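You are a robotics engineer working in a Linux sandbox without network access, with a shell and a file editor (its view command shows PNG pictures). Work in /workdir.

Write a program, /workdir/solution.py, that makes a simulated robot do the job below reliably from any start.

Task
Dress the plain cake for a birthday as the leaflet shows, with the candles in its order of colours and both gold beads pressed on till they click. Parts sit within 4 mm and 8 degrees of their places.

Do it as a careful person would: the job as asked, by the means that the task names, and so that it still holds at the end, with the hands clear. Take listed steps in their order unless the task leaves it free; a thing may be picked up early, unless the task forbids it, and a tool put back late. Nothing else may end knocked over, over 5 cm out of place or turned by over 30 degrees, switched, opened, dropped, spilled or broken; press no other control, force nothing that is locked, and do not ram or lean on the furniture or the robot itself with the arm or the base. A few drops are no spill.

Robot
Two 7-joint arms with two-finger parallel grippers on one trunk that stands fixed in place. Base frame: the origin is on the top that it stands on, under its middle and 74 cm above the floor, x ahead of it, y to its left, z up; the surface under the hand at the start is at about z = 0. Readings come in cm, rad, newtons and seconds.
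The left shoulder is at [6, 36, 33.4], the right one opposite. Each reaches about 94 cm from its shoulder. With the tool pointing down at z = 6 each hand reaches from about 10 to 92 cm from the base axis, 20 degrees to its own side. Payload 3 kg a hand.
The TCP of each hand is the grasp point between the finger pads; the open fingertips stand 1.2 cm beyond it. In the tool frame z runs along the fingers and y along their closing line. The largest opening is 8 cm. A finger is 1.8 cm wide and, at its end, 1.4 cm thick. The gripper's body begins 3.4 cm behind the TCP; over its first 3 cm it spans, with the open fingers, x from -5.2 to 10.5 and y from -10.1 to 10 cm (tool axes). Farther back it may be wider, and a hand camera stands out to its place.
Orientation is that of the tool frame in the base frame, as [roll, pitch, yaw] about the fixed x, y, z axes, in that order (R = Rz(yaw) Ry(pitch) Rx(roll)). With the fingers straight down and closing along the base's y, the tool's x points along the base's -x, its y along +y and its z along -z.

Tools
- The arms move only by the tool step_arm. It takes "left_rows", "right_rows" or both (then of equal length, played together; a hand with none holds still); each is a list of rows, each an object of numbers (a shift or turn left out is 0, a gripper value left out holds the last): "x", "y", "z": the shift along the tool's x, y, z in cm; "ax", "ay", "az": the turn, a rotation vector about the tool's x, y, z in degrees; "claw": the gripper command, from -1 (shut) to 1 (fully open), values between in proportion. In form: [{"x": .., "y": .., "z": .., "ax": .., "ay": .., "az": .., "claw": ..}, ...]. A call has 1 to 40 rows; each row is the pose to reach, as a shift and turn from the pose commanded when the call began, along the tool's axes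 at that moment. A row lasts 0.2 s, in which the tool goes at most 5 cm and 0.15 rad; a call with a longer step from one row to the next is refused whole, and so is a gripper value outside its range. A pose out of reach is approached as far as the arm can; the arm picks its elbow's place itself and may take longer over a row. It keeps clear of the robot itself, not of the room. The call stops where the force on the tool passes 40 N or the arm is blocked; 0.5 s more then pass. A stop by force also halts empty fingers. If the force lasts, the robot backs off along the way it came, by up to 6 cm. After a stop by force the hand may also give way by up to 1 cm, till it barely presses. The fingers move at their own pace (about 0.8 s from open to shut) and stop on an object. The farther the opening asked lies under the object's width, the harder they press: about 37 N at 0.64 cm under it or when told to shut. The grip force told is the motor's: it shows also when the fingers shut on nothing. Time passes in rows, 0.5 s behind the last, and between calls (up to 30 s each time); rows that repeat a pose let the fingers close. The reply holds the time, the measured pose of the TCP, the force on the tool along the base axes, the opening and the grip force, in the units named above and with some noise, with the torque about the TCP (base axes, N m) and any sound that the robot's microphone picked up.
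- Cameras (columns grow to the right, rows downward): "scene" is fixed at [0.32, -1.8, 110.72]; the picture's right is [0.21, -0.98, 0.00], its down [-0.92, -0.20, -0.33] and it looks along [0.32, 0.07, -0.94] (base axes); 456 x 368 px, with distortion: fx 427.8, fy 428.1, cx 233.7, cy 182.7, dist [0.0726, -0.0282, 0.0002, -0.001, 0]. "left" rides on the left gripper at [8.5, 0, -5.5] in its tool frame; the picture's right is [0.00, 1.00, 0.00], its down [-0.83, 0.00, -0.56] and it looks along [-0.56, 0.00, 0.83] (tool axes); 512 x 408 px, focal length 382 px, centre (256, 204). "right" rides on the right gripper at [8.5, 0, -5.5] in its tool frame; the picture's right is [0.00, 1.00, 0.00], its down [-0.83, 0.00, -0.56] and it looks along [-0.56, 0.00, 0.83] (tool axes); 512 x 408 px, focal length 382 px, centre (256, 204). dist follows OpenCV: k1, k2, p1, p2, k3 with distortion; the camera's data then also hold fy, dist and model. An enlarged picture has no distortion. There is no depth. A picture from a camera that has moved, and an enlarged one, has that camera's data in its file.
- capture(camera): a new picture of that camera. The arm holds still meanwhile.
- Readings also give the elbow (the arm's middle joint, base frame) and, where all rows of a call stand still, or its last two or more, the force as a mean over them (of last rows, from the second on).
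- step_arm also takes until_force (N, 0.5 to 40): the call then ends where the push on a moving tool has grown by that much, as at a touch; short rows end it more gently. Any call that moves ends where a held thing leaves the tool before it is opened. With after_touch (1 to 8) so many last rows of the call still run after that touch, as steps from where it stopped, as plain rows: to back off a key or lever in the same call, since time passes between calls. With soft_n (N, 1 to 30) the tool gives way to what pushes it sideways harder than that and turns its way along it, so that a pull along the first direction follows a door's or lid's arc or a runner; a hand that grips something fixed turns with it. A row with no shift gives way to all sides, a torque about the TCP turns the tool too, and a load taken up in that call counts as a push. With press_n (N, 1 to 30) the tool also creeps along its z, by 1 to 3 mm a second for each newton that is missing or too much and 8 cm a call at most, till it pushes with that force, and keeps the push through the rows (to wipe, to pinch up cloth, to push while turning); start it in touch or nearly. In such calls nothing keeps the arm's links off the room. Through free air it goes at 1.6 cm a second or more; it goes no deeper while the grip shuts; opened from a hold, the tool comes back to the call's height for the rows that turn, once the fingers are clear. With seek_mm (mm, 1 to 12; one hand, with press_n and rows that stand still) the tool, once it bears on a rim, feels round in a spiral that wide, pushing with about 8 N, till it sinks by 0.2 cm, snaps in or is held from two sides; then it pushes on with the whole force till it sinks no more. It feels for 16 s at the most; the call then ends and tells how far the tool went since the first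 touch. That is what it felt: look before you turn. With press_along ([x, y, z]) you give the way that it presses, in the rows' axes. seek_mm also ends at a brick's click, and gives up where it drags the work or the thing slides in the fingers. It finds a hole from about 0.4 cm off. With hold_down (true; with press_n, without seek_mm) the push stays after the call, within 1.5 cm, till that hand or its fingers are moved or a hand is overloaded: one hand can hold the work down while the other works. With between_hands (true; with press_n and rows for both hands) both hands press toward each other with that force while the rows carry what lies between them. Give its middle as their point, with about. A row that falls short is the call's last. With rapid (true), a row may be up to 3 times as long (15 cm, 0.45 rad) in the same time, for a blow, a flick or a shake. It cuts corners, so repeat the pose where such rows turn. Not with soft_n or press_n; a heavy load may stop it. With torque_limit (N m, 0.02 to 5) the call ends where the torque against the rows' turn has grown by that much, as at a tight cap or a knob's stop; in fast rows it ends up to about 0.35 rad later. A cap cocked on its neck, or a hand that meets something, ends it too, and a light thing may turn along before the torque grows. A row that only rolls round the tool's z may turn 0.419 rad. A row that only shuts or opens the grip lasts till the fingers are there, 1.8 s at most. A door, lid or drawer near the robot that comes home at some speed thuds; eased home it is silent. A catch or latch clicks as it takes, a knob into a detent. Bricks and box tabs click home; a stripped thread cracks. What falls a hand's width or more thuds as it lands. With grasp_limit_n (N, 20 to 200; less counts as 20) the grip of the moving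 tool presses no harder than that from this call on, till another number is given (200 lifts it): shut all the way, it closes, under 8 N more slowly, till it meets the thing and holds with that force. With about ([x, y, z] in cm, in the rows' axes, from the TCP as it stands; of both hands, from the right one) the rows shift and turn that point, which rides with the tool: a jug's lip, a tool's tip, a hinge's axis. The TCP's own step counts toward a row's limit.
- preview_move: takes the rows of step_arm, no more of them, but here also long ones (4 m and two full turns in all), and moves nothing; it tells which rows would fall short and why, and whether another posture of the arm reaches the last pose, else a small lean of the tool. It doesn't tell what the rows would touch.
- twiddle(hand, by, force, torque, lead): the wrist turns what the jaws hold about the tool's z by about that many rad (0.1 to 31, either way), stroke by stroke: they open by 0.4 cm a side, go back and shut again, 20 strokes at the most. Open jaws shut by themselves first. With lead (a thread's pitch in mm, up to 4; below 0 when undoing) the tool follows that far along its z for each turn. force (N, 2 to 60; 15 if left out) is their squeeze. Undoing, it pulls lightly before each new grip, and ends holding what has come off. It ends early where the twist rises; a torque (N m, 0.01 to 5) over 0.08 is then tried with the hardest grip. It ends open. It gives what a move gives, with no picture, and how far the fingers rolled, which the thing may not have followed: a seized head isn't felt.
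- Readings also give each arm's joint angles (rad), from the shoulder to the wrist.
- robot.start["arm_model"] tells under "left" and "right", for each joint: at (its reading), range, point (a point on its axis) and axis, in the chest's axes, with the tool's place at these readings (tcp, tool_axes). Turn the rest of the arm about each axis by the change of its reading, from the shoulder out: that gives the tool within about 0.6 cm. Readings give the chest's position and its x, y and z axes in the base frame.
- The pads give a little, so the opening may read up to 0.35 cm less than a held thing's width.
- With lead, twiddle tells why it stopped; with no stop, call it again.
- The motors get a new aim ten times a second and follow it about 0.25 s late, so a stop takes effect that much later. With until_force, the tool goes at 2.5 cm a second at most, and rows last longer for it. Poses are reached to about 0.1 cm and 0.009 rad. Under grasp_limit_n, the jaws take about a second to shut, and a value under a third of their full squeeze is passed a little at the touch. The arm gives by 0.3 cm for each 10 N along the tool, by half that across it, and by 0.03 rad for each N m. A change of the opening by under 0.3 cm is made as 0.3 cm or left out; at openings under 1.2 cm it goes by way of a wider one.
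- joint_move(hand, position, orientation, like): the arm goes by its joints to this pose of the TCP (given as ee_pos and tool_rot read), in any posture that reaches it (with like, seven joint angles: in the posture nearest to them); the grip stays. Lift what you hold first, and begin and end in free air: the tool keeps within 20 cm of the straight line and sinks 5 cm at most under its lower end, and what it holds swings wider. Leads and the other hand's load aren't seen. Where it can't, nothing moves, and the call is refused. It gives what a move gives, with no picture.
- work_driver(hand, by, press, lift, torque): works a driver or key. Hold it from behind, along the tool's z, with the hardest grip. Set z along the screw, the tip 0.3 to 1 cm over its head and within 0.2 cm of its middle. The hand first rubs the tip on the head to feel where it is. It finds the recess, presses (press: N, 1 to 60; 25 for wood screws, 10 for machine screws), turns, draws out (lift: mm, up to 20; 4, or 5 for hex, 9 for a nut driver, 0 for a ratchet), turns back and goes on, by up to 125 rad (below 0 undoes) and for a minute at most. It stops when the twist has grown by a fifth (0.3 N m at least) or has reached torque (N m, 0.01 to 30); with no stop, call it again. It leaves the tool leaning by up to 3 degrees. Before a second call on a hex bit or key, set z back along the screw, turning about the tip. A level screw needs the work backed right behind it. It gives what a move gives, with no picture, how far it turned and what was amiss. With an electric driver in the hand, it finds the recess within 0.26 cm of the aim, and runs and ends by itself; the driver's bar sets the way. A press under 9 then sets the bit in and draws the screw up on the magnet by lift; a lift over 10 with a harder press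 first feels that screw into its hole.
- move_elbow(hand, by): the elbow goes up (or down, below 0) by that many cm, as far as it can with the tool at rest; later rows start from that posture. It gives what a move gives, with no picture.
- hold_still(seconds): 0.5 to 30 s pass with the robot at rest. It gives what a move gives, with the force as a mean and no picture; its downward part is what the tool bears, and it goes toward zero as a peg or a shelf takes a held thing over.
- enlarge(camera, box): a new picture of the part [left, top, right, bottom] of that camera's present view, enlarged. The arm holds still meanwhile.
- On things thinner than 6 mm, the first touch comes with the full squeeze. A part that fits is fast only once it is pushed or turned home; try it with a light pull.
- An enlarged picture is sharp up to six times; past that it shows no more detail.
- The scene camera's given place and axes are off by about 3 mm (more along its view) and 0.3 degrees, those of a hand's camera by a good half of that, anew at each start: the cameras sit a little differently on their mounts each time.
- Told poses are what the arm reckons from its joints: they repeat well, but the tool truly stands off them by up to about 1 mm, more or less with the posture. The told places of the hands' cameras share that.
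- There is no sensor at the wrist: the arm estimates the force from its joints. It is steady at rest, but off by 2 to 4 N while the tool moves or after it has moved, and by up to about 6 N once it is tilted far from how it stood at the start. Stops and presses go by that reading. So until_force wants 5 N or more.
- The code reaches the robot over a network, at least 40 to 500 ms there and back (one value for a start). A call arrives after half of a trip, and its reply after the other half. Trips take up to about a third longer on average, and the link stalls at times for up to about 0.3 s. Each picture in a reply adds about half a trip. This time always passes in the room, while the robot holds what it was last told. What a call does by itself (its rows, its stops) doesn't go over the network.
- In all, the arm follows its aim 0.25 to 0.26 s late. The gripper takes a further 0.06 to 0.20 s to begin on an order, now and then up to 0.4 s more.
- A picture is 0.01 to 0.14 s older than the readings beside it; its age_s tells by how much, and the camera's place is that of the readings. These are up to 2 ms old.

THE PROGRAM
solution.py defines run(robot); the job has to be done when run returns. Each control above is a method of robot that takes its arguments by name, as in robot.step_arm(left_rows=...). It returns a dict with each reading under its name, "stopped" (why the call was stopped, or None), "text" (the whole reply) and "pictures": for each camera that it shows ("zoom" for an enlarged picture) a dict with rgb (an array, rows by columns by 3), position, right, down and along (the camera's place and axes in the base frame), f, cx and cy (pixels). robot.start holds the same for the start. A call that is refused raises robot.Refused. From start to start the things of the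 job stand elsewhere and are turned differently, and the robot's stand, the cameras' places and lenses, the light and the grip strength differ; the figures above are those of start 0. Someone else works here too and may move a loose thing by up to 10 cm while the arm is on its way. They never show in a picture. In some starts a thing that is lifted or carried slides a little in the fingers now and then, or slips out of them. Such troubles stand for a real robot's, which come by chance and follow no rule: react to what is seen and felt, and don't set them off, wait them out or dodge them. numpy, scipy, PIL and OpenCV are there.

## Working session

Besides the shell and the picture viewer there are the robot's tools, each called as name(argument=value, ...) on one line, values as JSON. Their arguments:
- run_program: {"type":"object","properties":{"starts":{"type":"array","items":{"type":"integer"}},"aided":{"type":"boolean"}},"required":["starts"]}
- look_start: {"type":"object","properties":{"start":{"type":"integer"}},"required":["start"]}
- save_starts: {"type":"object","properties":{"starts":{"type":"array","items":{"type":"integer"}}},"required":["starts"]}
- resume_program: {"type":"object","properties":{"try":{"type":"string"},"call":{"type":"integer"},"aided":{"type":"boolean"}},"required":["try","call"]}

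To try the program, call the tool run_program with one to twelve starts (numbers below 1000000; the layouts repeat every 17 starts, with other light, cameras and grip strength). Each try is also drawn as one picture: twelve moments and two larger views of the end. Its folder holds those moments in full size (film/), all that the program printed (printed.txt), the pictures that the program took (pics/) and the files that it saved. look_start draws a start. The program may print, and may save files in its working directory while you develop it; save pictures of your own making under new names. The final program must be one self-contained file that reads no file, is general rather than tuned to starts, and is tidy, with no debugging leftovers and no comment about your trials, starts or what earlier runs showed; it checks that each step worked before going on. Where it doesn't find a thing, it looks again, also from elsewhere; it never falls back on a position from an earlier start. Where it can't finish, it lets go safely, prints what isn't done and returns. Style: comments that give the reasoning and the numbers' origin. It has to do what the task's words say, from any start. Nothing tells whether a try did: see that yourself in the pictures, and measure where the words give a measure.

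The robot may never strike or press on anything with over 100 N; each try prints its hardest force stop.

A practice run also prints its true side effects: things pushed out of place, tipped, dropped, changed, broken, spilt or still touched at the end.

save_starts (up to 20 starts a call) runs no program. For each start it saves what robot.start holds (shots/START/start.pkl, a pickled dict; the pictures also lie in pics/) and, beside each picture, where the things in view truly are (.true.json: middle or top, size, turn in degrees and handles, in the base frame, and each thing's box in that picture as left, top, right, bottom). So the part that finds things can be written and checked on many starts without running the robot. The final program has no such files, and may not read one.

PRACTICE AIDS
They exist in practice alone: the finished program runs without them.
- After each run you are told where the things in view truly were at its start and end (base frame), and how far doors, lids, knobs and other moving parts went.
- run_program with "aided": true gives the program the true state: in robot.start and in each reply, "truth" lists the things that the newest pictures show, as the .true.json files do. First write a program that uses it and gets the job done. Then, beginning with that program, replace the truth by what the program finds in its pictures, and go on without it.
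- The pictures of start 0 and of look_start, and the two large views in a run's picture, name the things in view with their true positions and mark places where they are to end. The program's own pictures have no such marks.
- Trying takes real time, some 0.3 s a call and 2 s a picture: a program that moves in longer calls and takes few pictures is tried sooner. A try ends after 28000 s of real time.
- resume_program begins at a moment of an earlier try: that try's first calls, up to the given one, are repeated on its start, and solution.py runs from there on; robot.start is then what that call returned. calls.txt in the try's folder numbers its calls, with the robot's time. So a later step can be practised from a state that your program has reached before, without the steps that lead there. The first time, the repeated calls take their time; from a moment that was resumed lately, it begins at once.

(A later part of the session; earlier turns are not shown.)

```bash
cd /workdir; cat src/p4_parts.py
```

```text
# ---------------------------------------------------------------- the things of the job
# All sizes are measured from the things. Each has z up and its origin under its middle, as it is to stand.

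# Colours as (log red / green, log green / blue), which light and shade leave nearly unchanged.
TINTS = {'white': (0, 0), 'gold': (0.25, 0.9), 'pink': (0.45, -0.15), 'teal': (-0.45, 0.03), 'wood': (0.13, 0.21),
         'red': (0.85, 0.07), 'yellow': (0.16, 0.97), 'green': (-0.75, 0.55), 'blue': (-0.57, -0.54),
         'purple': (0.31, -0.65)}
CANDLE_COLOURS = ('red', 'yellow', 'green', 'blue', 'purple')


def cake_top(solids=()):
    """The pink rings round the cake's holes, and what stands on it."""
    rings = [((*hole, 7.52), radius) for hole in POLE_HOLES + HOLDER_HOLES for radius in (0.83, 0.52)]
    return Shape((0, 0, CAKE_TOP), 0.08, 0.15, solids, circles=rings)


def rectangle(x0, x1, y0, y1, z):
    return [(x0, y0, z), (x1, y0, z), (x1, y1, z), (x0, y1, z), (x0, y0, z)]


POLE_PROFILE = [
    (0, 0, 0, 0), (0.1, 0, 0.5, 0), (0.3, 0.6, 0, 0), (0.3, 2.3, 0.3, 0), (0.75, 2.3, 0.6, 0), (0.75, 2.6, 0.6, 0),
    (0.3, 2.6, 0.3, 0), (0.3, 9.5, 0.3, 0), (0.65, 9.5, 0.6, 0), (0.65, 10.8, 0.6, 0), (0.3, 10.8, 0.3, 0),
    (0.3, 14.88, 0.3, 0), (0.18, 15, 0.5, 0), (0, 15, 0, 0)]
SLEEVE_PROFILE = [(0.36, 0, 1, 0), (0.65, 0, 0.7, 0), (0.65, 3, 0.7, 0), (0.36, 3, 1, 0), (0.36, 0, 1, 0)]
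# On both faces of the banner's web: its two long edges, and both edges of the printed frame but for the corners.
BANNER_LINES = [line for y in (-0.15, 0.15) for side in (-1, 1) for line in (
    *([(-x, y, 1.5 + side * z), (x, y, 1.5 + side * z)] for x, z in ((5.35, 1.5), (4.9, 1.295), (4.9, 1.195))),
    *([(side * x, y, 0.5), (side * x, y, 2.5)] for x in (5.22, 5.12)))]
# How much of the height of "HAPPY BIRTHDAY" is white, in tenths, at each millimetre from left to right.
BANNER_INK = np.array(list(
    '0599479925986994399656439975652378962000059968964994699699624996249956993799599638977972378852000'), float)
BEAD_PROFILE = [
    (0, 0.9, 0, 0), (0.33, 0.9, 0, 0), (0.33, 0, 2, 0), (0.6, 0, 0, 0), (0.815, 0.25, 0, 0), (0.855, 0.77, 0, 0),
    (0.845, 1.19, 0, 0), (0.62, 1.56, 0, 0), (0.2, 1.7, 0, 0), (0, 1.71, 0, 0)]
HOLDER_PROFILE = [
    (0, 0, 0, 0), (0.075, 0, 0.5, 0), (0.24, 0.55, 0, 0), (0.24, 2.11, 0.4, 0), (0.93, 2.11, 0, 0.03),
    (1.03, 2.11, 0.6, 0.03), (1.03, 2.41, 0.6, 0.03), (0.93, 2.41, 0, 0), (0.82, 2.41, 0.4, 0), (0.82, 3.7, 0.7, 0),
    (0.52, 3.7, 1, 0), (0.52, 2.41, 0, 0), (0, 2.41, 0, 0)]
CANDLE_PROFILE = [
    (0, 0, 0, 0), (0.4, 0, 0.5, 0), (0.48, 0.16, 0, 0.03), (0.465, 6.5, 0, 0.02), (0.12, 7.23, 0.3, 0),
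    (0.05, 7.23, 0, 0), (0.05, 7.83, 0.5, 0), (0, 7.83, 0, 0)]

# The cake's y points from the arc of holders to the banner. The holders' holes run from left to right.
CAKE_TOP = 7.5
POLE_HOLES = [(-6, 3.6), (6, 3.6)]
HOLDER_HOLES = [(6.2 * np.sin(a * DEG), -6.2 * np.cos(a * DEG)) for a in (-74, -37, 0, 37, 74)]
CAKE_BULK = Shape((0, 0, 3.75), 1, 1, [Lathe([(0, 0, 0, 0), (9.2, 0, 0, 0), (9.2, 7.5, 0, 0), (0, 7.5, 0, 0)])])
# The piped rosettes round its rim.
RIM_RADIUS = 8.55
ROSETTES = np.array([(RIM_RADIUS * np.cos(a), RIM_RADIUS * np.sin(a), 7.7, 0.7) for a in np.arange(0, 360, 5) * DEG])

# The blue tray with the tea towel is no part of the job, but parts may lie hard by it.
TRAY_HALF, TRAY_TOP, TOWEL_TOP = np.array([8.45, 7.5]), 4.0, 4.8
TRAY = Shape((0, 0, TRAY_TOP), 0.2, 0.3, [Block((*-TRAY_HALF + 0.3, 0), (*TRAY_HALF - 0.3, TRAY_TOP))], rough=0.05,
             chains=[[(*(TRAY_HALF - inset) * (x, y), TRAY_TOP) for inset in insets] for x, y in ((1, 1), (-1, -1))
                     for insets in ([(0, 1), (0, 2 * TRAY_HALF[1] - 1)], [(1, 0), (2 * TRAY_HALF[0] - 1, 0)])])

# The leaflet's sheet, from the middle of its lower edge: A3, with the frames of eight panels, leaning back.
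LEAFLET = Shape((0, 15, 0), 0.3, 0.5, rough=0.04, chains=[
    rectangle(-21, 21, 0, 29.7, 0), rectangle(-20, 20, 0.75, 26.75, 0), [(-20, 13.7, 0), (20, 13.7, 0)],
    *([(x, 0.75, 0), (x, 26.75, 0)] for x in (-10, 0, 10))])
LEAFLET_LEAN = 60 * DEG
# The middles of the five candles, from left to right, in its picture of the finished cake.
DRAWN_CANDLES = np.array([(2.64, 7.9, 0), (3.16, 6.9, 0), (4.4, 6.5, 0), (5.92, 6.5, 0), (7.12, 7.1, 0)])


class Grip(NamedTuple):
    """A way to hold a part, or a stack of them."""
    held: np.ndarray        # the part's pose in the tool frame
    width: np.ndarray       # the opening that the part leaves
    opening: np.ndarray     # the opening to come and go with
    cost: np.ndarray
    rough: np.ndarray       # whether the part may shift as the fingers shut, so that it can only be laid down again

    def at(self, index):
        return Grip(*(field[index] for field in self))


def side_grips(half_thickness, low, high):
    """Grips across a part, between two heights of it, with its axis at any angle in the plane of the pads.

    The pads have to lie on a good length of that stretch, and keep 1.5 mm off anything thicker beside it.
    """
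    middle = (low + high) / 2
    half = float(half_thickness(0.0, middle))
    plane = np.stack(np.meshgrid(np.arange(-3, 3.01, 0.1), np.arange(-4, 4, 0.05)), -1).reshape(-1, 2)
    bulges = plane[half_thickness(plane[:, 0], plane[:, 1] + middle) > half + 0.03]
    stretch = np.outer(np.arange(low, high, 0.04) - middle, (0, 1))
    offsets = np.stack(np.meshgrid(np.arange(-9, 10) * 0.1, np.arange(-3, 19) * 0.1), -1).reshape(-1, 1, 2)
    for angle in np.arange(0, 360, 10) * DEG:
        R = turn_y(angle)[::2, ::2]
        near, line = bulges @ R.T + offsets, stretch @ R.T + offsets
        fouled = ((np.abs(near[..., 0]) < PAD_HIGH[0] + 0.15) & (near[..., 1] < PAD_HIGH[1] + 0.15)).any(1)
        inset = np.minimum(line - PAD_LOW, PAD_HIGH - line).min(2)
        length, inset = 0.04 * (inset > 0.1).sum(1), inset.max(1)
        costs = 0.6 / np.clip(length, 0.1, 1.6) + 0.2 / np.clip(inset, 0.1, 0.8) + 0.05 * np.abs(offsets[:, 0, 0])
        costs[fouled | (length < 0.45) | (inset < 0.3)] = np.inf
        # The best offset, and ever shallower ones for where the table or a neighbour stops the fingertips early.
        outward = offsets[:, 0] @ np.array([(-0.7, 0.7), (0, 1), (0.5, 0.87)]).T
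        for best in {np.argmin(costs - weight * way) for way in outward.T for weight in (0, 0.4, 1.2, 5)}:
            if np.isfinite(costs[best]):
                x, z = offsets[best, 0]
                yield Grip(pose((x, 0, z), turn_y(angle)) @ pose(-EZ * middle), 2 * half,
                           2 * half + 1.1, costs[best], False)


def lathe_skin(lathe):
    """Points on the surface, 3 mm apart along the profile."""
    profile = np.stack([lathe.r, lathe.z], 1)
    r, z = np.vstack([along_line(a, b, 0.3)[1:] for a, b in zip(profile, profile[1:])]).T
    return (turn_z(np.arange(12) * np.pi / 6)[:, None] @ np.stack([r, 0 * r, z], 1)[..., None]).reshape(-1, 3) + lathe.at


def lathe_balls(lathe):
    heights = along_line(lathe.low[2], lathe.high[2], 0.4)
    radii = lathe.radius_at(heights[:, None] + np.linspace(-0.2, 0.2, 9)).max(1)
    heights = np.clip(heights, lathe.low[2] + 0.7 * radii, lathe.high[2] - 0.7 * radii)
    return np.column_stack([np.outer(heights, EZ) + lathe.at, radii])


class Kind:
    """A sort of round part.

    rests are the tilts (degrees) at which it stays put when loose, the handiest first, and leans those at which
    it may be propped; stretches are the (lowest, highest) heights to grip it at; the part goes entry cm deep
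    into or over what takes it; squeeze is in N; showy lists the places, from its centre, that may catch the eye;
    swivel is how many degrees it is expected to turn between the pads.
    """
    spins = pose(rotation=turn_z(np.arange(0, 360, 10) * DEG))
    round = True

    def __init__(self, name, colours, shape, rests, leans, stretches, entry, squeeze=25, showy=(), swivel=3):
        self.name, self.colours, self.shape, self.stretches = name, colours, shape, stretches
        self.rests, self.leans, self.entry, self.squeeze, self.swivel = rests, leans, entry, squeeze, swivel
        self.showy = np.array([(0, 0, 0), *showy], float)
        self.balls, self.skin = self.make_hull()
        # Gleams and blur move the outline of so small a thing by a tenth of a millimetre or so.
        shape.size_doubt = 0.02

    def make_hull(self):
        return lathe_balls(self.shape.solids[0]), lathe_skin(self.shape.solids[0])

    def make_grips(self):
        def half_thickness(aside, height):
            return np.sqrt(np.maximum(self.shape.solids[0].radius_at(height) ** 2 - aside ** 2, 0))
        return [grip for stretch in self.stretches for grip in side_grips(half_thickness, *stretch)]

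    def grips(self):
        """All grips in which the part keeps off the gripper's body."""
        grips = Grip(*map(np.array, zip(*self.make_grips())))
        room = room_to_hand(apply(grips.held, self.balls[:, :3]), 0, HAND[2:]) - self.balls[:, 3]
        return grips.at(room.min(1) > 0.2)

    def between_pads(self, held, margin=0.0):
        """The least and greatest y of what lies between the pads, widened by a margin, of a part held so."""
        x, y, z = np.moveaxis(apply(held.astype(np.float32), self.skin.astype(np.float32)), -1, 0)
        inside = (np.abs(x) < PAD_HIGH[0] + margin) & (z < PAD_HIGH[1] + margin)
        return np.where(inside, y, 9).min(-1), np.where(inside, y, -9).max(-1)

    def centred(self, held):
        """Where the fingers push a part to as they shut."""
        return shifted(held, -EY * np.mean(self.between_pads(held)))

    def rough_grips(self, T, count):
        """Grips drawn at random, from any side and also off the fingers' middle, for a part in a tight spot."""
        draw = np.random.default_rng(count).uniform
        roll, aside = 30 * DEG * draw(-1, 1, count) ** 3, 3 * draw(-1, 1, count) ** 3
        R = tool_rotation(draw(0, 2 * np.pi, count), draw(-45, 25, count) * DEG)
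        R = R @ Rotation.from_rotvec(np.outer(roll, EX)).as_matrix()
        cores = self.cores()[draw(0, len(self.cores()), count).astype(int)]
        offsets = np.stack([draw(-0.55, 0.55, count), aside, draw(0.1, 0.85, count)], 1)
        held = pose(offsets, np.swapaxes(R, 1, 2)) @ pose(-apply(T, cores)) @ T
        (low, high), opening = self.between_pads(held), 2 * np.abs(self.between_pads(held, 0.25)).max(0) + 0.7
        cost = 2 * (high - low) / (high - low).min() + np.abs(low + high) + 2 * np.abs(roll) + norm(offsets[:, ::2], axis=1)
        grips = Grip(held, high - low, np.maximum(opening, 1.3), cost, np.ones(count, bool))
        return grips.at((opening < 7.9) & (high - low < 4))

    def cores(self):
        """Points on the axis that a rough grip has to enclose."""
        return np.outer(np.mean(self.stretches, 1), EZ)

    def resting(self, place, azimuth, tilt):
        return self.standing_on(place, turn_z(azimuth) @ (turn_y(tilt) if self.round else turn(EX * tilt)))

    def heading(self, T):
        """The azimuth with which resting() comes nearest to this pose."""
        return np.arctan2(*T[1::-1, 2 if self.round else 0])

    def standing_on(self, place, R):
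        """The pose, turned so, with its centre over a place and its lowest point on it."""
        return pose(place - R @ self.shape.centre * (1, 1, 0) - EZ * (self.skin @ R[2]).min(), R)

    def squared(self, T):
        """A round part's pose, spun about its axis so that its y is level."""
        if not self.round:
            return T
        return pose(T[:3, 3], turn_z(np.arctan2(T[1, 2], T[0, 2])) @ turn_y(angle_between(T[:3, 2], EZ)))


class BannerKind(Kind):
    """Two sleeves, 12 cm apart along x, and a web between them."""
    spins = pose(rotation=turn_z(np.array([0, np.pi])))
    round = False

    def make_hull(self):
        sleeves = self.shape.solids[:2]
        web = np.array([(x, 0, z, 0.25) for x in np.linspace(-5, 5, 15) for z in (0.3, 1.5, 2.7)])
        faces = [(x, y, z) for x in np.linspace(-5.3, 5.3, 22) for y in (-0.15, 0.15) for z in np.linspace(0, 3, 6)]
        return np.vstack([*map(lathe_balls, sleeves), web]), np.vstack([*map(lathe_skin, sleeves), faces])

    def cores(self):
        return np.array([(x, 0, z) for x in (-6, 6) for z in (0.8, 1.5, 2.2)], float)

    def make_grips(self):
        def half_thickness(aside, height):
            return 0.15 + 0 * (aside + height)
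        grips = [grip for stretch in self.stretches for grip in side_grips(half_thickness, *stretch)
                 if abs(grip.held[2, 2]) > 0.7]
        # Lying flat, it is taken by a sleeve's ends: the web would buckle if squeezed edge to edge.
        for x, lean, tilt, depth in itertools.product((-6.3, 6.3), range(0, 360, 15), (-90, 90), (0.5, 0.7, 0.85)):
            held = pose(EZ * depth, turn_y(lean * DEG) @ turn(EX * tilt * DEG)) @ pose((-x, 0, -1.5))
            grips.append(Grip(held, 3, 4, 1 + depth, False))
        return grips


POLE = Kind('pole', ['gold'], Shape((0, 0, 7.5), 0.08, 0.2, [Lathe(POLE_PROFILE)]),
            rests=[90], leans=[0, 80, 100], stretches=[(11.8, 14.8), (5, 8)], entry=2.3,
            showy=[(0, 0, 2.65), (0, 0, -5)])
BANNER = BannerKind('banner', ['pink'], Shape(
    (0, 0, 1.5), 0.1, 0.2, [Lathe(SLEEVE_PROFILE, (x, 0, 0)) for x in (-6, 6)] + [
        Block((-5.4, -0.15, 0), (5.4, 0.15, 3))], chains=BANNER_LINES),
    rests=[0, 90], leans=[15, 75], stretches=[(1.3, 2.9), (0.1, 1.7)], entry=4.2, showy=[(6, 0, 0)])
# The squeeze has to pass the 25 N that a push fit may take on to the bead. Gripped so hard it hardly turns, and it is
# so round that a picture would not tell.
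BEAD = Kind('bead', ['gold'], Shape((0, 0, 0.85), 0.04, 0.08, [Lathe(BEAD_PROFILE)]),
            rests=[0, 88, 124, 180], leans=[], stretches=[(0.3, 1.2)], entry=0.85, squeeze=37, swivel=0.3)
HOLDER = Kind('holder', ['white'], Shape((0, 0, 1.85), 0.07, 0.12, [Lathe(HOLDER_PROFILE)]),
              rests=[100, 180], leans=[0, 25, 50, 75, 125, 150], stretches=[(2.45, 3.7), (0.55, 2.1)], entry=2.11)
CANDLE = Kind('candle', CANDLE_COLOURS, Shape((0, 0, 3.6), 0.1, 0.15, [Lathe(CANDLE_PROFILE)]),
              rests=[90], leans=[0, 70, 110], stretches=[(4, 6.4), (0.3, 2.7)], entry=1.3)


class Board:
    """One of the two boards that the parts come on: its racks (their middles in y) and what stands in them."""
    PLATE = (-12.5, -12, 0), (12.5, 12, 0.8)

    def __init__(self, racks, kind, slots, holes=(), pegs=()):
        self.kind, self.slots = kind, np.array(slots, float)
        self.racks = [((-11, y - 1.5, 0.8), (11, y + 1.5, 3.2)) for y in racks]
        self.pegs = np.reshape([(x, y, z, 0.35) for x, y in pegs for z in (1, 1.5, 2)], (-1, 4))
        blocks = [Block(*rack) for rack in self.racks]
        outlines = [rectangle(low[0], high[0], low[1], high[1], high[2]) for low, high in [self.PLATE] + self.racks]
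        self.shape = Shape((0, 0, 0.8), 0.25, 0.4, blocks, outlines, [((x, y, 3.2), 0.33) for x, y in holes])


BOARDS = (Board([7], POLE, [(x, 7, 0.9) for x in (-5, 5)], pegs=[(-6, -1), (6, -1)]),
          Board([4, -6], CANDLE, [(4.4 * k, 4, 0.8) for k in range(-2, 3)], [(4.4 * k, -6) for k in range(-2, 3)]))
```

```bash
cd /workdir; cat src/p6_scene.py
```

```text
# ---------------------------------------------------------------- the scene

# The robot's two pedestals and shoulders, and the mast between them.
FIXTURES = World(
    [Prism(pose((6, y, 0)), *box) for y in (36, -36) for box in (
        ((-16, -9.8, 0), (1, 9.8, 3)), ((-16, -7.4, 0), (7.4, 7.4, 10), 7.4), ((-6, -6, 0), (6, 6, 26), 6))]
    + [Prism(np.eye(4), *box) for box in (((-5.5, -5.5, 0), (5.5, 5.5, 9), 5.5), ((-11, -3, 7), (8.4, 3, 11.5)),
                                          ((-3, -3, 0), (3, 3, 115), 3))],
    [(6, y, z, r) for y in (36, -36) for z, r in ((26, 8), (33.4, 10))])


def tints(rgb):
    logs = np.log(np.asarray(rgb, np.float32) + 6)
    return logs[..., :2] - logs[..., 1:]


def tint_at(view, points):
    """The median colour at those of the points that the view shows."""
    pixels = view.project(points)
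    column, row = np.round(pixels[view.shows(pixels)]).astype(int).T
    return np.median(tints(view.rgb[row, column]), 0) if len(row) else np.array(TINTS['wood'])


def nearest_colour(tint, colours):
    return min(colours, key=lambda colour: norm(tint - TINTS[colour]))


def colour_mask(view, colour):
    """Pixels whose colour lies within 30 degrees of the named one's hue and is not washed out."""
    tint = tints(cv2.GaussianBlur(view.rgb, (0, 0), 0.8))
    along = tint @ unit(TINTS[colour])
    return (along > 0.14) & (along > np.cos(30 * DEG) * norm(tint, axis=2))


def patches(view, colour, height, gap):
    """The rectangles round large patches of a colour at a height, bridging gaps of so many cm: (pose, half sizes)."""
    mask = cv2.morphologyEx(colour_mask(view, colour).astype(np.uint8), cv2.MORPH_OPEN, np.ones((2, 2), np.uint8))
    count, labels = cv2.connectedComponents(cv2.dilate(mask, None, iterations=int(gap * view.f / view.eye[2] / 2)))
    found = []
    for label in range(1, count):
        points = view.on_level(np.argwhere((labels == label) & (mask > 0))[:, ::-1], height)
        middle, size, angle = cv2.minAreaRect(points[:, :2].astype(np.float32))
        if max(size) > 12 and len(points) > 300:
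            found.append((pose((*middle, 0), turn_z(angle * DEG)), np.array(size) / 2))
    return sorted(found, key=lambda patch: -patch[1].prod())


def rosette_ring(view):
    """Where a ring of pink as wide as the cake's rim shows best."""
    cell = 0.25
    x, y = np.meshgrid(*(np.arange(-40, 40, cell) + view.eye[i] for i in (0, 1)))
    pixels = view.project(np.stack([x, y, np.full_like(x, 8.0)], -1)).astype(np.float32)
    tint = tints(view.rgb)
    pink = cv2.remap(np.clip(tint[..., 0] - tint[..., 1], 0, 0.3), pixels, None, cv2.INTER_LINEAR)
    off_ring = np.abs(np.hypot(*np.mgrid[-44:45, -44:45]) * cell - RIM_RADIUS)
    ring, beside = off_ring < 0.4, (off_ring > 0.9) & (off_ring < 1.5)
    score = cv2.filter2D(pink, -1, ring / ring.sum() - beside / beside.sum())
    best = np.unravel_index(np.argmax(score), score.shape)
    return np.array([x[best], y[best], 0])


def standing_out(view, colour, scale):
    """How much more each place has of a colour than its surroundings; scale is in pixels per cm."""
    near, around = cv2.GaussianBlur(view.rgb, (0, 0), 0.2 * scale), cv2.medianBlur(view.rgb, 2 * int(3 * scale) + 1)
    if colour == 'white':
        # On wood and on the boards alike, white shows in whichever channel the ground lacks most.
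        gain = np.log((near.min(2) + 6.0) / (around.min(2) + 6.0))
        return np.minimum(gain, 3 * (norm(tints(around), axis=2) - norm(tints(near), axis=2)) + 0.1)
    near, around, hue = tints(near), tints(around), unit(TINTS[colour])
    return np.minimum((near - around) @ hue, 2 * near @ hue - norm(near, axis=2))


def uprightness(view, banner):
    """How much better the banner's words match their pattern the right way up than upside down, from -1 to 1."""
    def strokes(ink):
        return unit(ink - cv2.blur(ink[None], (9, 1))[0])

    side = np.sign(apply(inverse(banner.T), view.eye)[1])
    x, z = np.meshgrid(np.linspace(-4.8, 4.8, len(BANNER_INK)), np.linspace(0.9, 2.1, 13))
    seen = []
    for shift in np.linspace(-0.2, 0.2, 9):
        points = apply(banner.T, np.stack([shift - side * x, 0 * x + side * 0.15, z], -1))
        green = cv2.remap(view.rgb[..., 1].astype(float), view.project(points).astype(np.float32), None, cv2.INTER_LINEAR)
        seen.append(strokes(green.mean(0)))
    return (seen @ strokes(BANNER_INK)).max() - (seen @ strokes(BANNER_INK[::-1])).max()


# How far a thing that is nudged over a surface may shift and turn.
NUDGED = (0.3, 0.3, 0.03), np.array([1.5, 1.5, 4]) * DEG


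class Thing:
    """Something whose pose is followed from picture to picture. sway tells about which axes it can turn."""

    def __init__(self, estimate, sway=np.ones(3)):
        self.estimate, self.sway, self.eye = estimate, sway, np.zeros(3)

    def follow(self, view, screens, stray=None):
        """Updates the pose from a new view and tells whether the thing is there.

        The arm's own error changes with its posture, by up to a millimetre, so a view from elsewhere loosens what is
        known. stray holds the (shift, tilt) sigmas of a second guess, for a thing that has been nudged.
        """
        drift = 0.01 + 0.06 * min(norm(view.eye - self.eye) / 20, 1)
        guesses = [self.estimate.loosened(drift, drift * 3 * DEG * self.sway).favoured(0.5)]
        guesses += [self.estimate.loosened(stray[0], stray[1] * self.sway).favoured(0)] if stray else []
        fit = best_fits(guesses, view, 2, screens)[0]
        if fit.support < 0.4:
            return False
        self.estimate, self.eye = fit, view.eye
        return True


class Part(Thing):
    def __init__(self, kind, colour, estimate, racked=False):
        super().__init__(estimate)
        self.kind, self.colour, self.racked = kind, colour, racked
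        self.place, self.failures, self.clicked = None, 0, False
        self.origin, self.crowded = estimate.T, True     # where it was picked up, and whether that was a tight spot

    def balls(self):
        return moved_balls(self.estimate.T, self.kind.balls)


class Scene:
    """What is known of the things on the table. A part that is being carried is not among them."""

    def __init__(self, camera):
        self.cake = self.leaflet = self.tray = None
        self.camera, self.boards, self.parts, self.barred = camera, {}, [], []

    def world(self, without=None):
        # The leaflet's stand nearly touches the wall, 13 cm behind the sheet's middle.
        wall = self.leaflet.centre[0] + 12 if self.leaflet else 64
        prisms = [Prism(np.eye(4), (wall, -150, 0), (wall + 30, 150, 150))]
        balls = [(*self.camera, 7)] + [part.balls() for part in self.parts if part is not without]
        if self.tray is not None:
            prisms += [Prism(self.tray, (*-TRAY_HALF + inset, 0), (*TRAY_HALF - inset, top), 1.2)
                       for inset, top in ((0, TRAY_TOP), (1, TOWEL_TOP))]
        if self.leaflet:
            prisms.append(Prism(self.leaflet.T, (-21.5, -1, -16), (21.5, 30.7, 0.3)))
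        else:
            prisms.append(Prism(np.eye(4), (30, -70, 0), (76, 70, 27)))
        if self.cake:
            foot = pose(self.cake.estimate.centre * (1, 1, 0))
            prisms += [Prism(foot, (-r, -r, 0), (r, r, top), r) for r, top in ((9.4, CAKE_TOP), (11.8, 0.5))]
            balls.append(moved_balls(foot, ROSETTES))
        for board, T in self.boards.items():
            prisms += [Prism(T, *box) for box in [board.PLATE] + board.racks]
            balls.append(moved_balls(T, board.pegs))
        return FIXTURES + World(prisms, np.vstack(balls), self.barred)

    def screens(self, without=None):
        out = [(part.kind.shape, part.estimate.T) for part in self.parts if part is not without]
        out += [(board.shape, T) for board, T in self.boards.items()]
        out += [(TRAY, self.tray)] if self.tray is not None else []
        return out + ([(CAKE_BULK, self.cake.estimate.T)] if self.cake else [])

    def is_taken(self, centre, without=None):
        return any(norm(part.estimate.centre - centre) < 1 for part in self.parts if part is not without)

    def surface(self, place):
        """The point of the topmost surface at this x and y."""
        probe = place * (1, 1, 0) + np.outer(np.arange(0.05, 30, 0.1), EZ)
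        return probe[np.argmax(self.world().room_to_prisms(probe, 1) > 0)] - 0.05 * EZ

    def settled(self, estimate, kind):
        """A loose part's estimate, told that its lowest point lies on what is under it. That fixes its distance."""
        tilt = angle_between(estimate.T[:3, 2], EZ)
        rest = min(np.array(kind.rests) * DEG, key=lambda rest: abs(rest - tilt))
        # A bead shows its tilt only to some 5 degrees, but it has few ways to rest.
        if kind is BEAD and abs(rest - tilt) < 12 * DEG:
            R = turn_z(kind.heading(estimate.T)) @ turn_y(rest)
            estimate = Estimate.about(kind.shape, pose(estimate.centre - R @ kind.shape.centre, R), (0.04, 0.04, 0.15),
                                      np.array([0.3, 0.3, 2]) * DEG)
        skin = apply(estimate.T, kind.skin)
        floor = np.zeros(len(skin))
        for prism in self.world().prisms:
            # Only tops that are level and surely under the point count: their edges are known to 3 mm.
            over = skin * (1, 1, 0) + EZ * prism.high[2] + 0.3 * np.array([EX, -EX, EY, -EY])[:, None]
            under = (prism.distance(over.reshape(-1, 3)) < 0.01).reshape(4, -1).all(0)
            floor = np.where(under & (prism.high[2] < skin[:, 2] + 0.5), np.maximum(floor, prism.high[2]), floor)
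        lowest = np.argmin(skin[:, 2] - floor)
        if abs(skin[lowest, 2] - floor[lowest]) > 0.45:
            return estimate
        return estimate.with_point_at(skin[lowest], floor[lowest], 0.04)

    def grounded(self, part):
        """A part's pose, raised if the pictures put it a little into what it lies on."""
        T, world = part.estimate.T, self.world(without=part)
        lifts = np.arange(0, 0.5, 0.02)
        clear = world.room_to_prisms(apply(T, part.kind.skin) + lifts[:, None, None] * EZ, 1).min(1) > 0
        return T if part.racked else shifted(T, EZ * max(lifts[np.argmax(clear)] - 0.02, 0))

    def fit_cake(self, view, middle):
        """Lays the pattern of holes over the cake at every turn. What is on the cake has moved with it."""
        seated = [part for part in self.parts if part.place]
        shape = cake_top([Lathe(solid.profile, solid.at + apply(inverse(self.cake.estimate.T), part.estimate.T[:3, 3]))
                          for part in seated for solid in part.kind.shape.solids[:2]])
        guesses = [Estimate.about(shape, pose(middle, turn_z(yaw)), (0.25, 0.25, 0.1), (0.002, 0.002, 3 * DEG))
                   for yaw in np.arange(0, 360, 4) * DEG]
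        fit = best_fits(guesses, view, 6)[0]
        if fit.support > 0.34:
            for part in seated:
                part.estimate = part.estimate.moved(fit.T @ inverse(self.cake.estimate.T)).loosened(0.1)
            self.cake = Thing(Estimate(cake_top(), fit.T, fit.spread), sway=EZ)
        return fit.support > 0.34

    def fit_board(self, view, T):
        """Finds which board a patch is and how it is turned. Returns that board, or None."""
        fits = []
        for board, quarter in itertools.product(BOARDS, range(4)):
            guess = Estimate.about(board.shape, T @ pose(rotation=turn_z(quarter * np.pi / 2)), (0.4, 0.4, 0.05),
                                   (0.001, 0.001, 2 * DEG))
            fits.append((best_fits([guess], view, 1)[0], board))
        fit, board = max(fits, key=lambda entry: entry[0].evidence)
        if fit.support < 0.45:
            return None
        self.boards[board] = fit.T
        return board

    def take_stock(self, view, board):
        """Notes what stands in a board's rack."""
        fit = Estimate.about(board.shape, self.boards[board], (0.15, 0.15, 0.05), (0.001, 0.001, DEG)).fitted([view])
        self.boards[board] = fit.T
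        self.parts = [part for part in self.parts if not (part.racked and part.kind is board.kind)]
        for slot in apply(fit.T, board.slots):
            guess = Estimate.about(board.kind.shape, pose(slot), (0.1, 0.1, 0.05), (DEG, DEG, 0), pivot=slot + EZ)
            found = best_fits([guess], view, 1, self.screens())[0]
            tint = tint_at(view, apply(found.T, np.outer(np.linspace(4, 6, 9), EZ)))
            if found.support > 0.4 and nearest_colour(tint, TINTS) != 'teal':
                self.parts.append(Part(board.kind, nearest_colour(tint, board.kind.colours), found, racked=True))

    def fit_tray(self, view, T):
        guesses = [Estimate.about(TRAY, T @ pose(rotation=turn_z(yaw)), (0.3, 0.3, 0.05), (0.001, 0.001, 2 * DEG))
                   for yaw in (0, np.pi / 2)]
        self.tray = best_fits(guesses, view, 2)[0].T

    def spots(self, view, colour, cake_weight):
        """Places that stand out in a colour and are not accounted for, the likeliest first."""
        scale = view.f / view.eye[2]
        score = standing_out(view, colour, scale).astype(np.float32)
        rows, columns = np.mgrid[:score.shape[0]:4, :score.shape[1]:4]
        ground = view.on_level(np.stack([columns, rows], -1).reshape(-1, 2), 2)
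        covered = view.screens[0][0].hides(view.screens[0][1], ground, view.eye)
        covered = cv2.dilate(covered.reshape(rows.shape).astype(np.uint8), None, iterations=3).ravel() > 0
        tall = World([prism for prism in self.world().prisms
                      if prism in FIXTURES.prisms or prism.high[2] > 3.5 and prism.half[2] != CAKE_TOP / 2])
        for share in np.linspace(0, 0.5, 12):
            covered |= tall.room_to_prisms(ground + share * (view.eye - ground), 1) < 0.5
        weight = np.where(covered, 0, 1.0)
        if self.cake:
            # The cake and its foil are full of gleams and pink, so they come last.
            for height in (0, 4, 8):
                level = view.eye + (ground - view.eye) * (view.eye[2] - height) / (view.eye[2] - 2)
                on_cake = norm((level - self.cake.estimate.centre)[:, :2], axis=1) < (9.6 if height else 12)
                weight[on_cake] = np.minimum(weight[on_cake], cake_weight)
        score *= cv2.resize(weight.reshape(rows.shape), score.shape[::-1], interpolation=cv2.INTER_NEAREST)
        while True:
            for ball in np.vstack([part.balls() for part in self.parts] + [np.zeros((0, 4))]):
                middle = np.round(view.project(ball[:3])).astype(int).tolist()
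                cv2.circle(score, middle, int((ball[3] + 0.35) * view.pixels_per_cm(ball[:3])) + 1, 0, -1)
            peak = np.unravel_index(np.argmax(score), score.shape)
            if score[peak] < 0.07:
                return
            labels = cv2.connectedComponents(cv2.dilate((score > 0.4 * score[peak]).astype(np.uint8), None))[1]
            patch = labels == labels[peak]
            middle = np.array(cv2.minAreaRect(np.argwhere(patch)[:, ::-1].astype(np.float32))[0])
            score[cv2.dilate(patch.astype(np.uint8), None, iterations=2) > 0] = 0
            for height in (CAKE_TOP, 3.2, 0.8, 0):
                place = self.surface(view.on_level(middle, height + 1.3))
                if place[2] > height - 0.1:
                    yield place
                    break

    def identify(self, view, kind, place, part=None):
        """The poses in which a loose part near this place may lie, each unlike the others, the likeliest first."""
        def guess(T, tilt, shift):
            sway = np.array([1, 1, 0]) * (10 if tilt in kind.leans or kind is HOLDER else 3) + EZ * 8
            # An upright bead shows no hole, so it has fewer edges to speak for it.
            favour = 0.7 if kind is BEAD and tilt == 0 else 0
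            return Estimate.about(kind.shape, T, (shift, shift, 0.35), sway * DEG).favoured(favour)

        guesses, screens = [], self.screens(part)
        for tilt, showy in itertools.product(kind.rests + kind.leans, kind.showy):
            count = np.clip(9 * kind.shape.reach * (np.sin(tilt * DEG) if kind.round else 1), 1, 60)
            for azimuth in np.linspace(0, 2 * np.pi, int(round(max(count, 18 * np.sin(tilt * DEG)))), endpoint=False):
                T = kind.resting(place, azimuth, tilt * DEG)
                guesses.append(guess(shifted(T, -T[:3, :3] @ showy * (1, 1, 0)), tilt, 0.5))
        fits = best_fits(guesses, view, 14, screens)
        # With place and heading now known closely, each rest gets another chance, as does the pose known before.
        # A long part's sides agree wherever it is laid along its length, so it is tried all along.
        place, heading = self.surface(fits[0].centre), kind.heading(fits[0].T)
        slides = np.arange(-4, 4.1, 0.8) if kind.shape.reach > 3 else [0]
        guesses = [guess(kind.resting(place + slide * direction(heading, np.pi / 2), heading + turned, tilt * DEG),
                         tilt, 0.2) for tilt in kind.rests for turned in (0, np.pi) for slide in slides]
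        guesses += [part.estimate.loosened(0.2, 3 * DEG).favoured(0)] if part else []
        rivals = []
        for fit in sorted(fits + best_fits(guesses, view, 6, screens), key=lambda fit: -fit.evidence):
            if all(angle_between(fit.T[:3, 2], rival.T[:3, 2]) > 15 * DEG for rival in rivals):
                rivals.append(fit)
        return rivals[:5]
```

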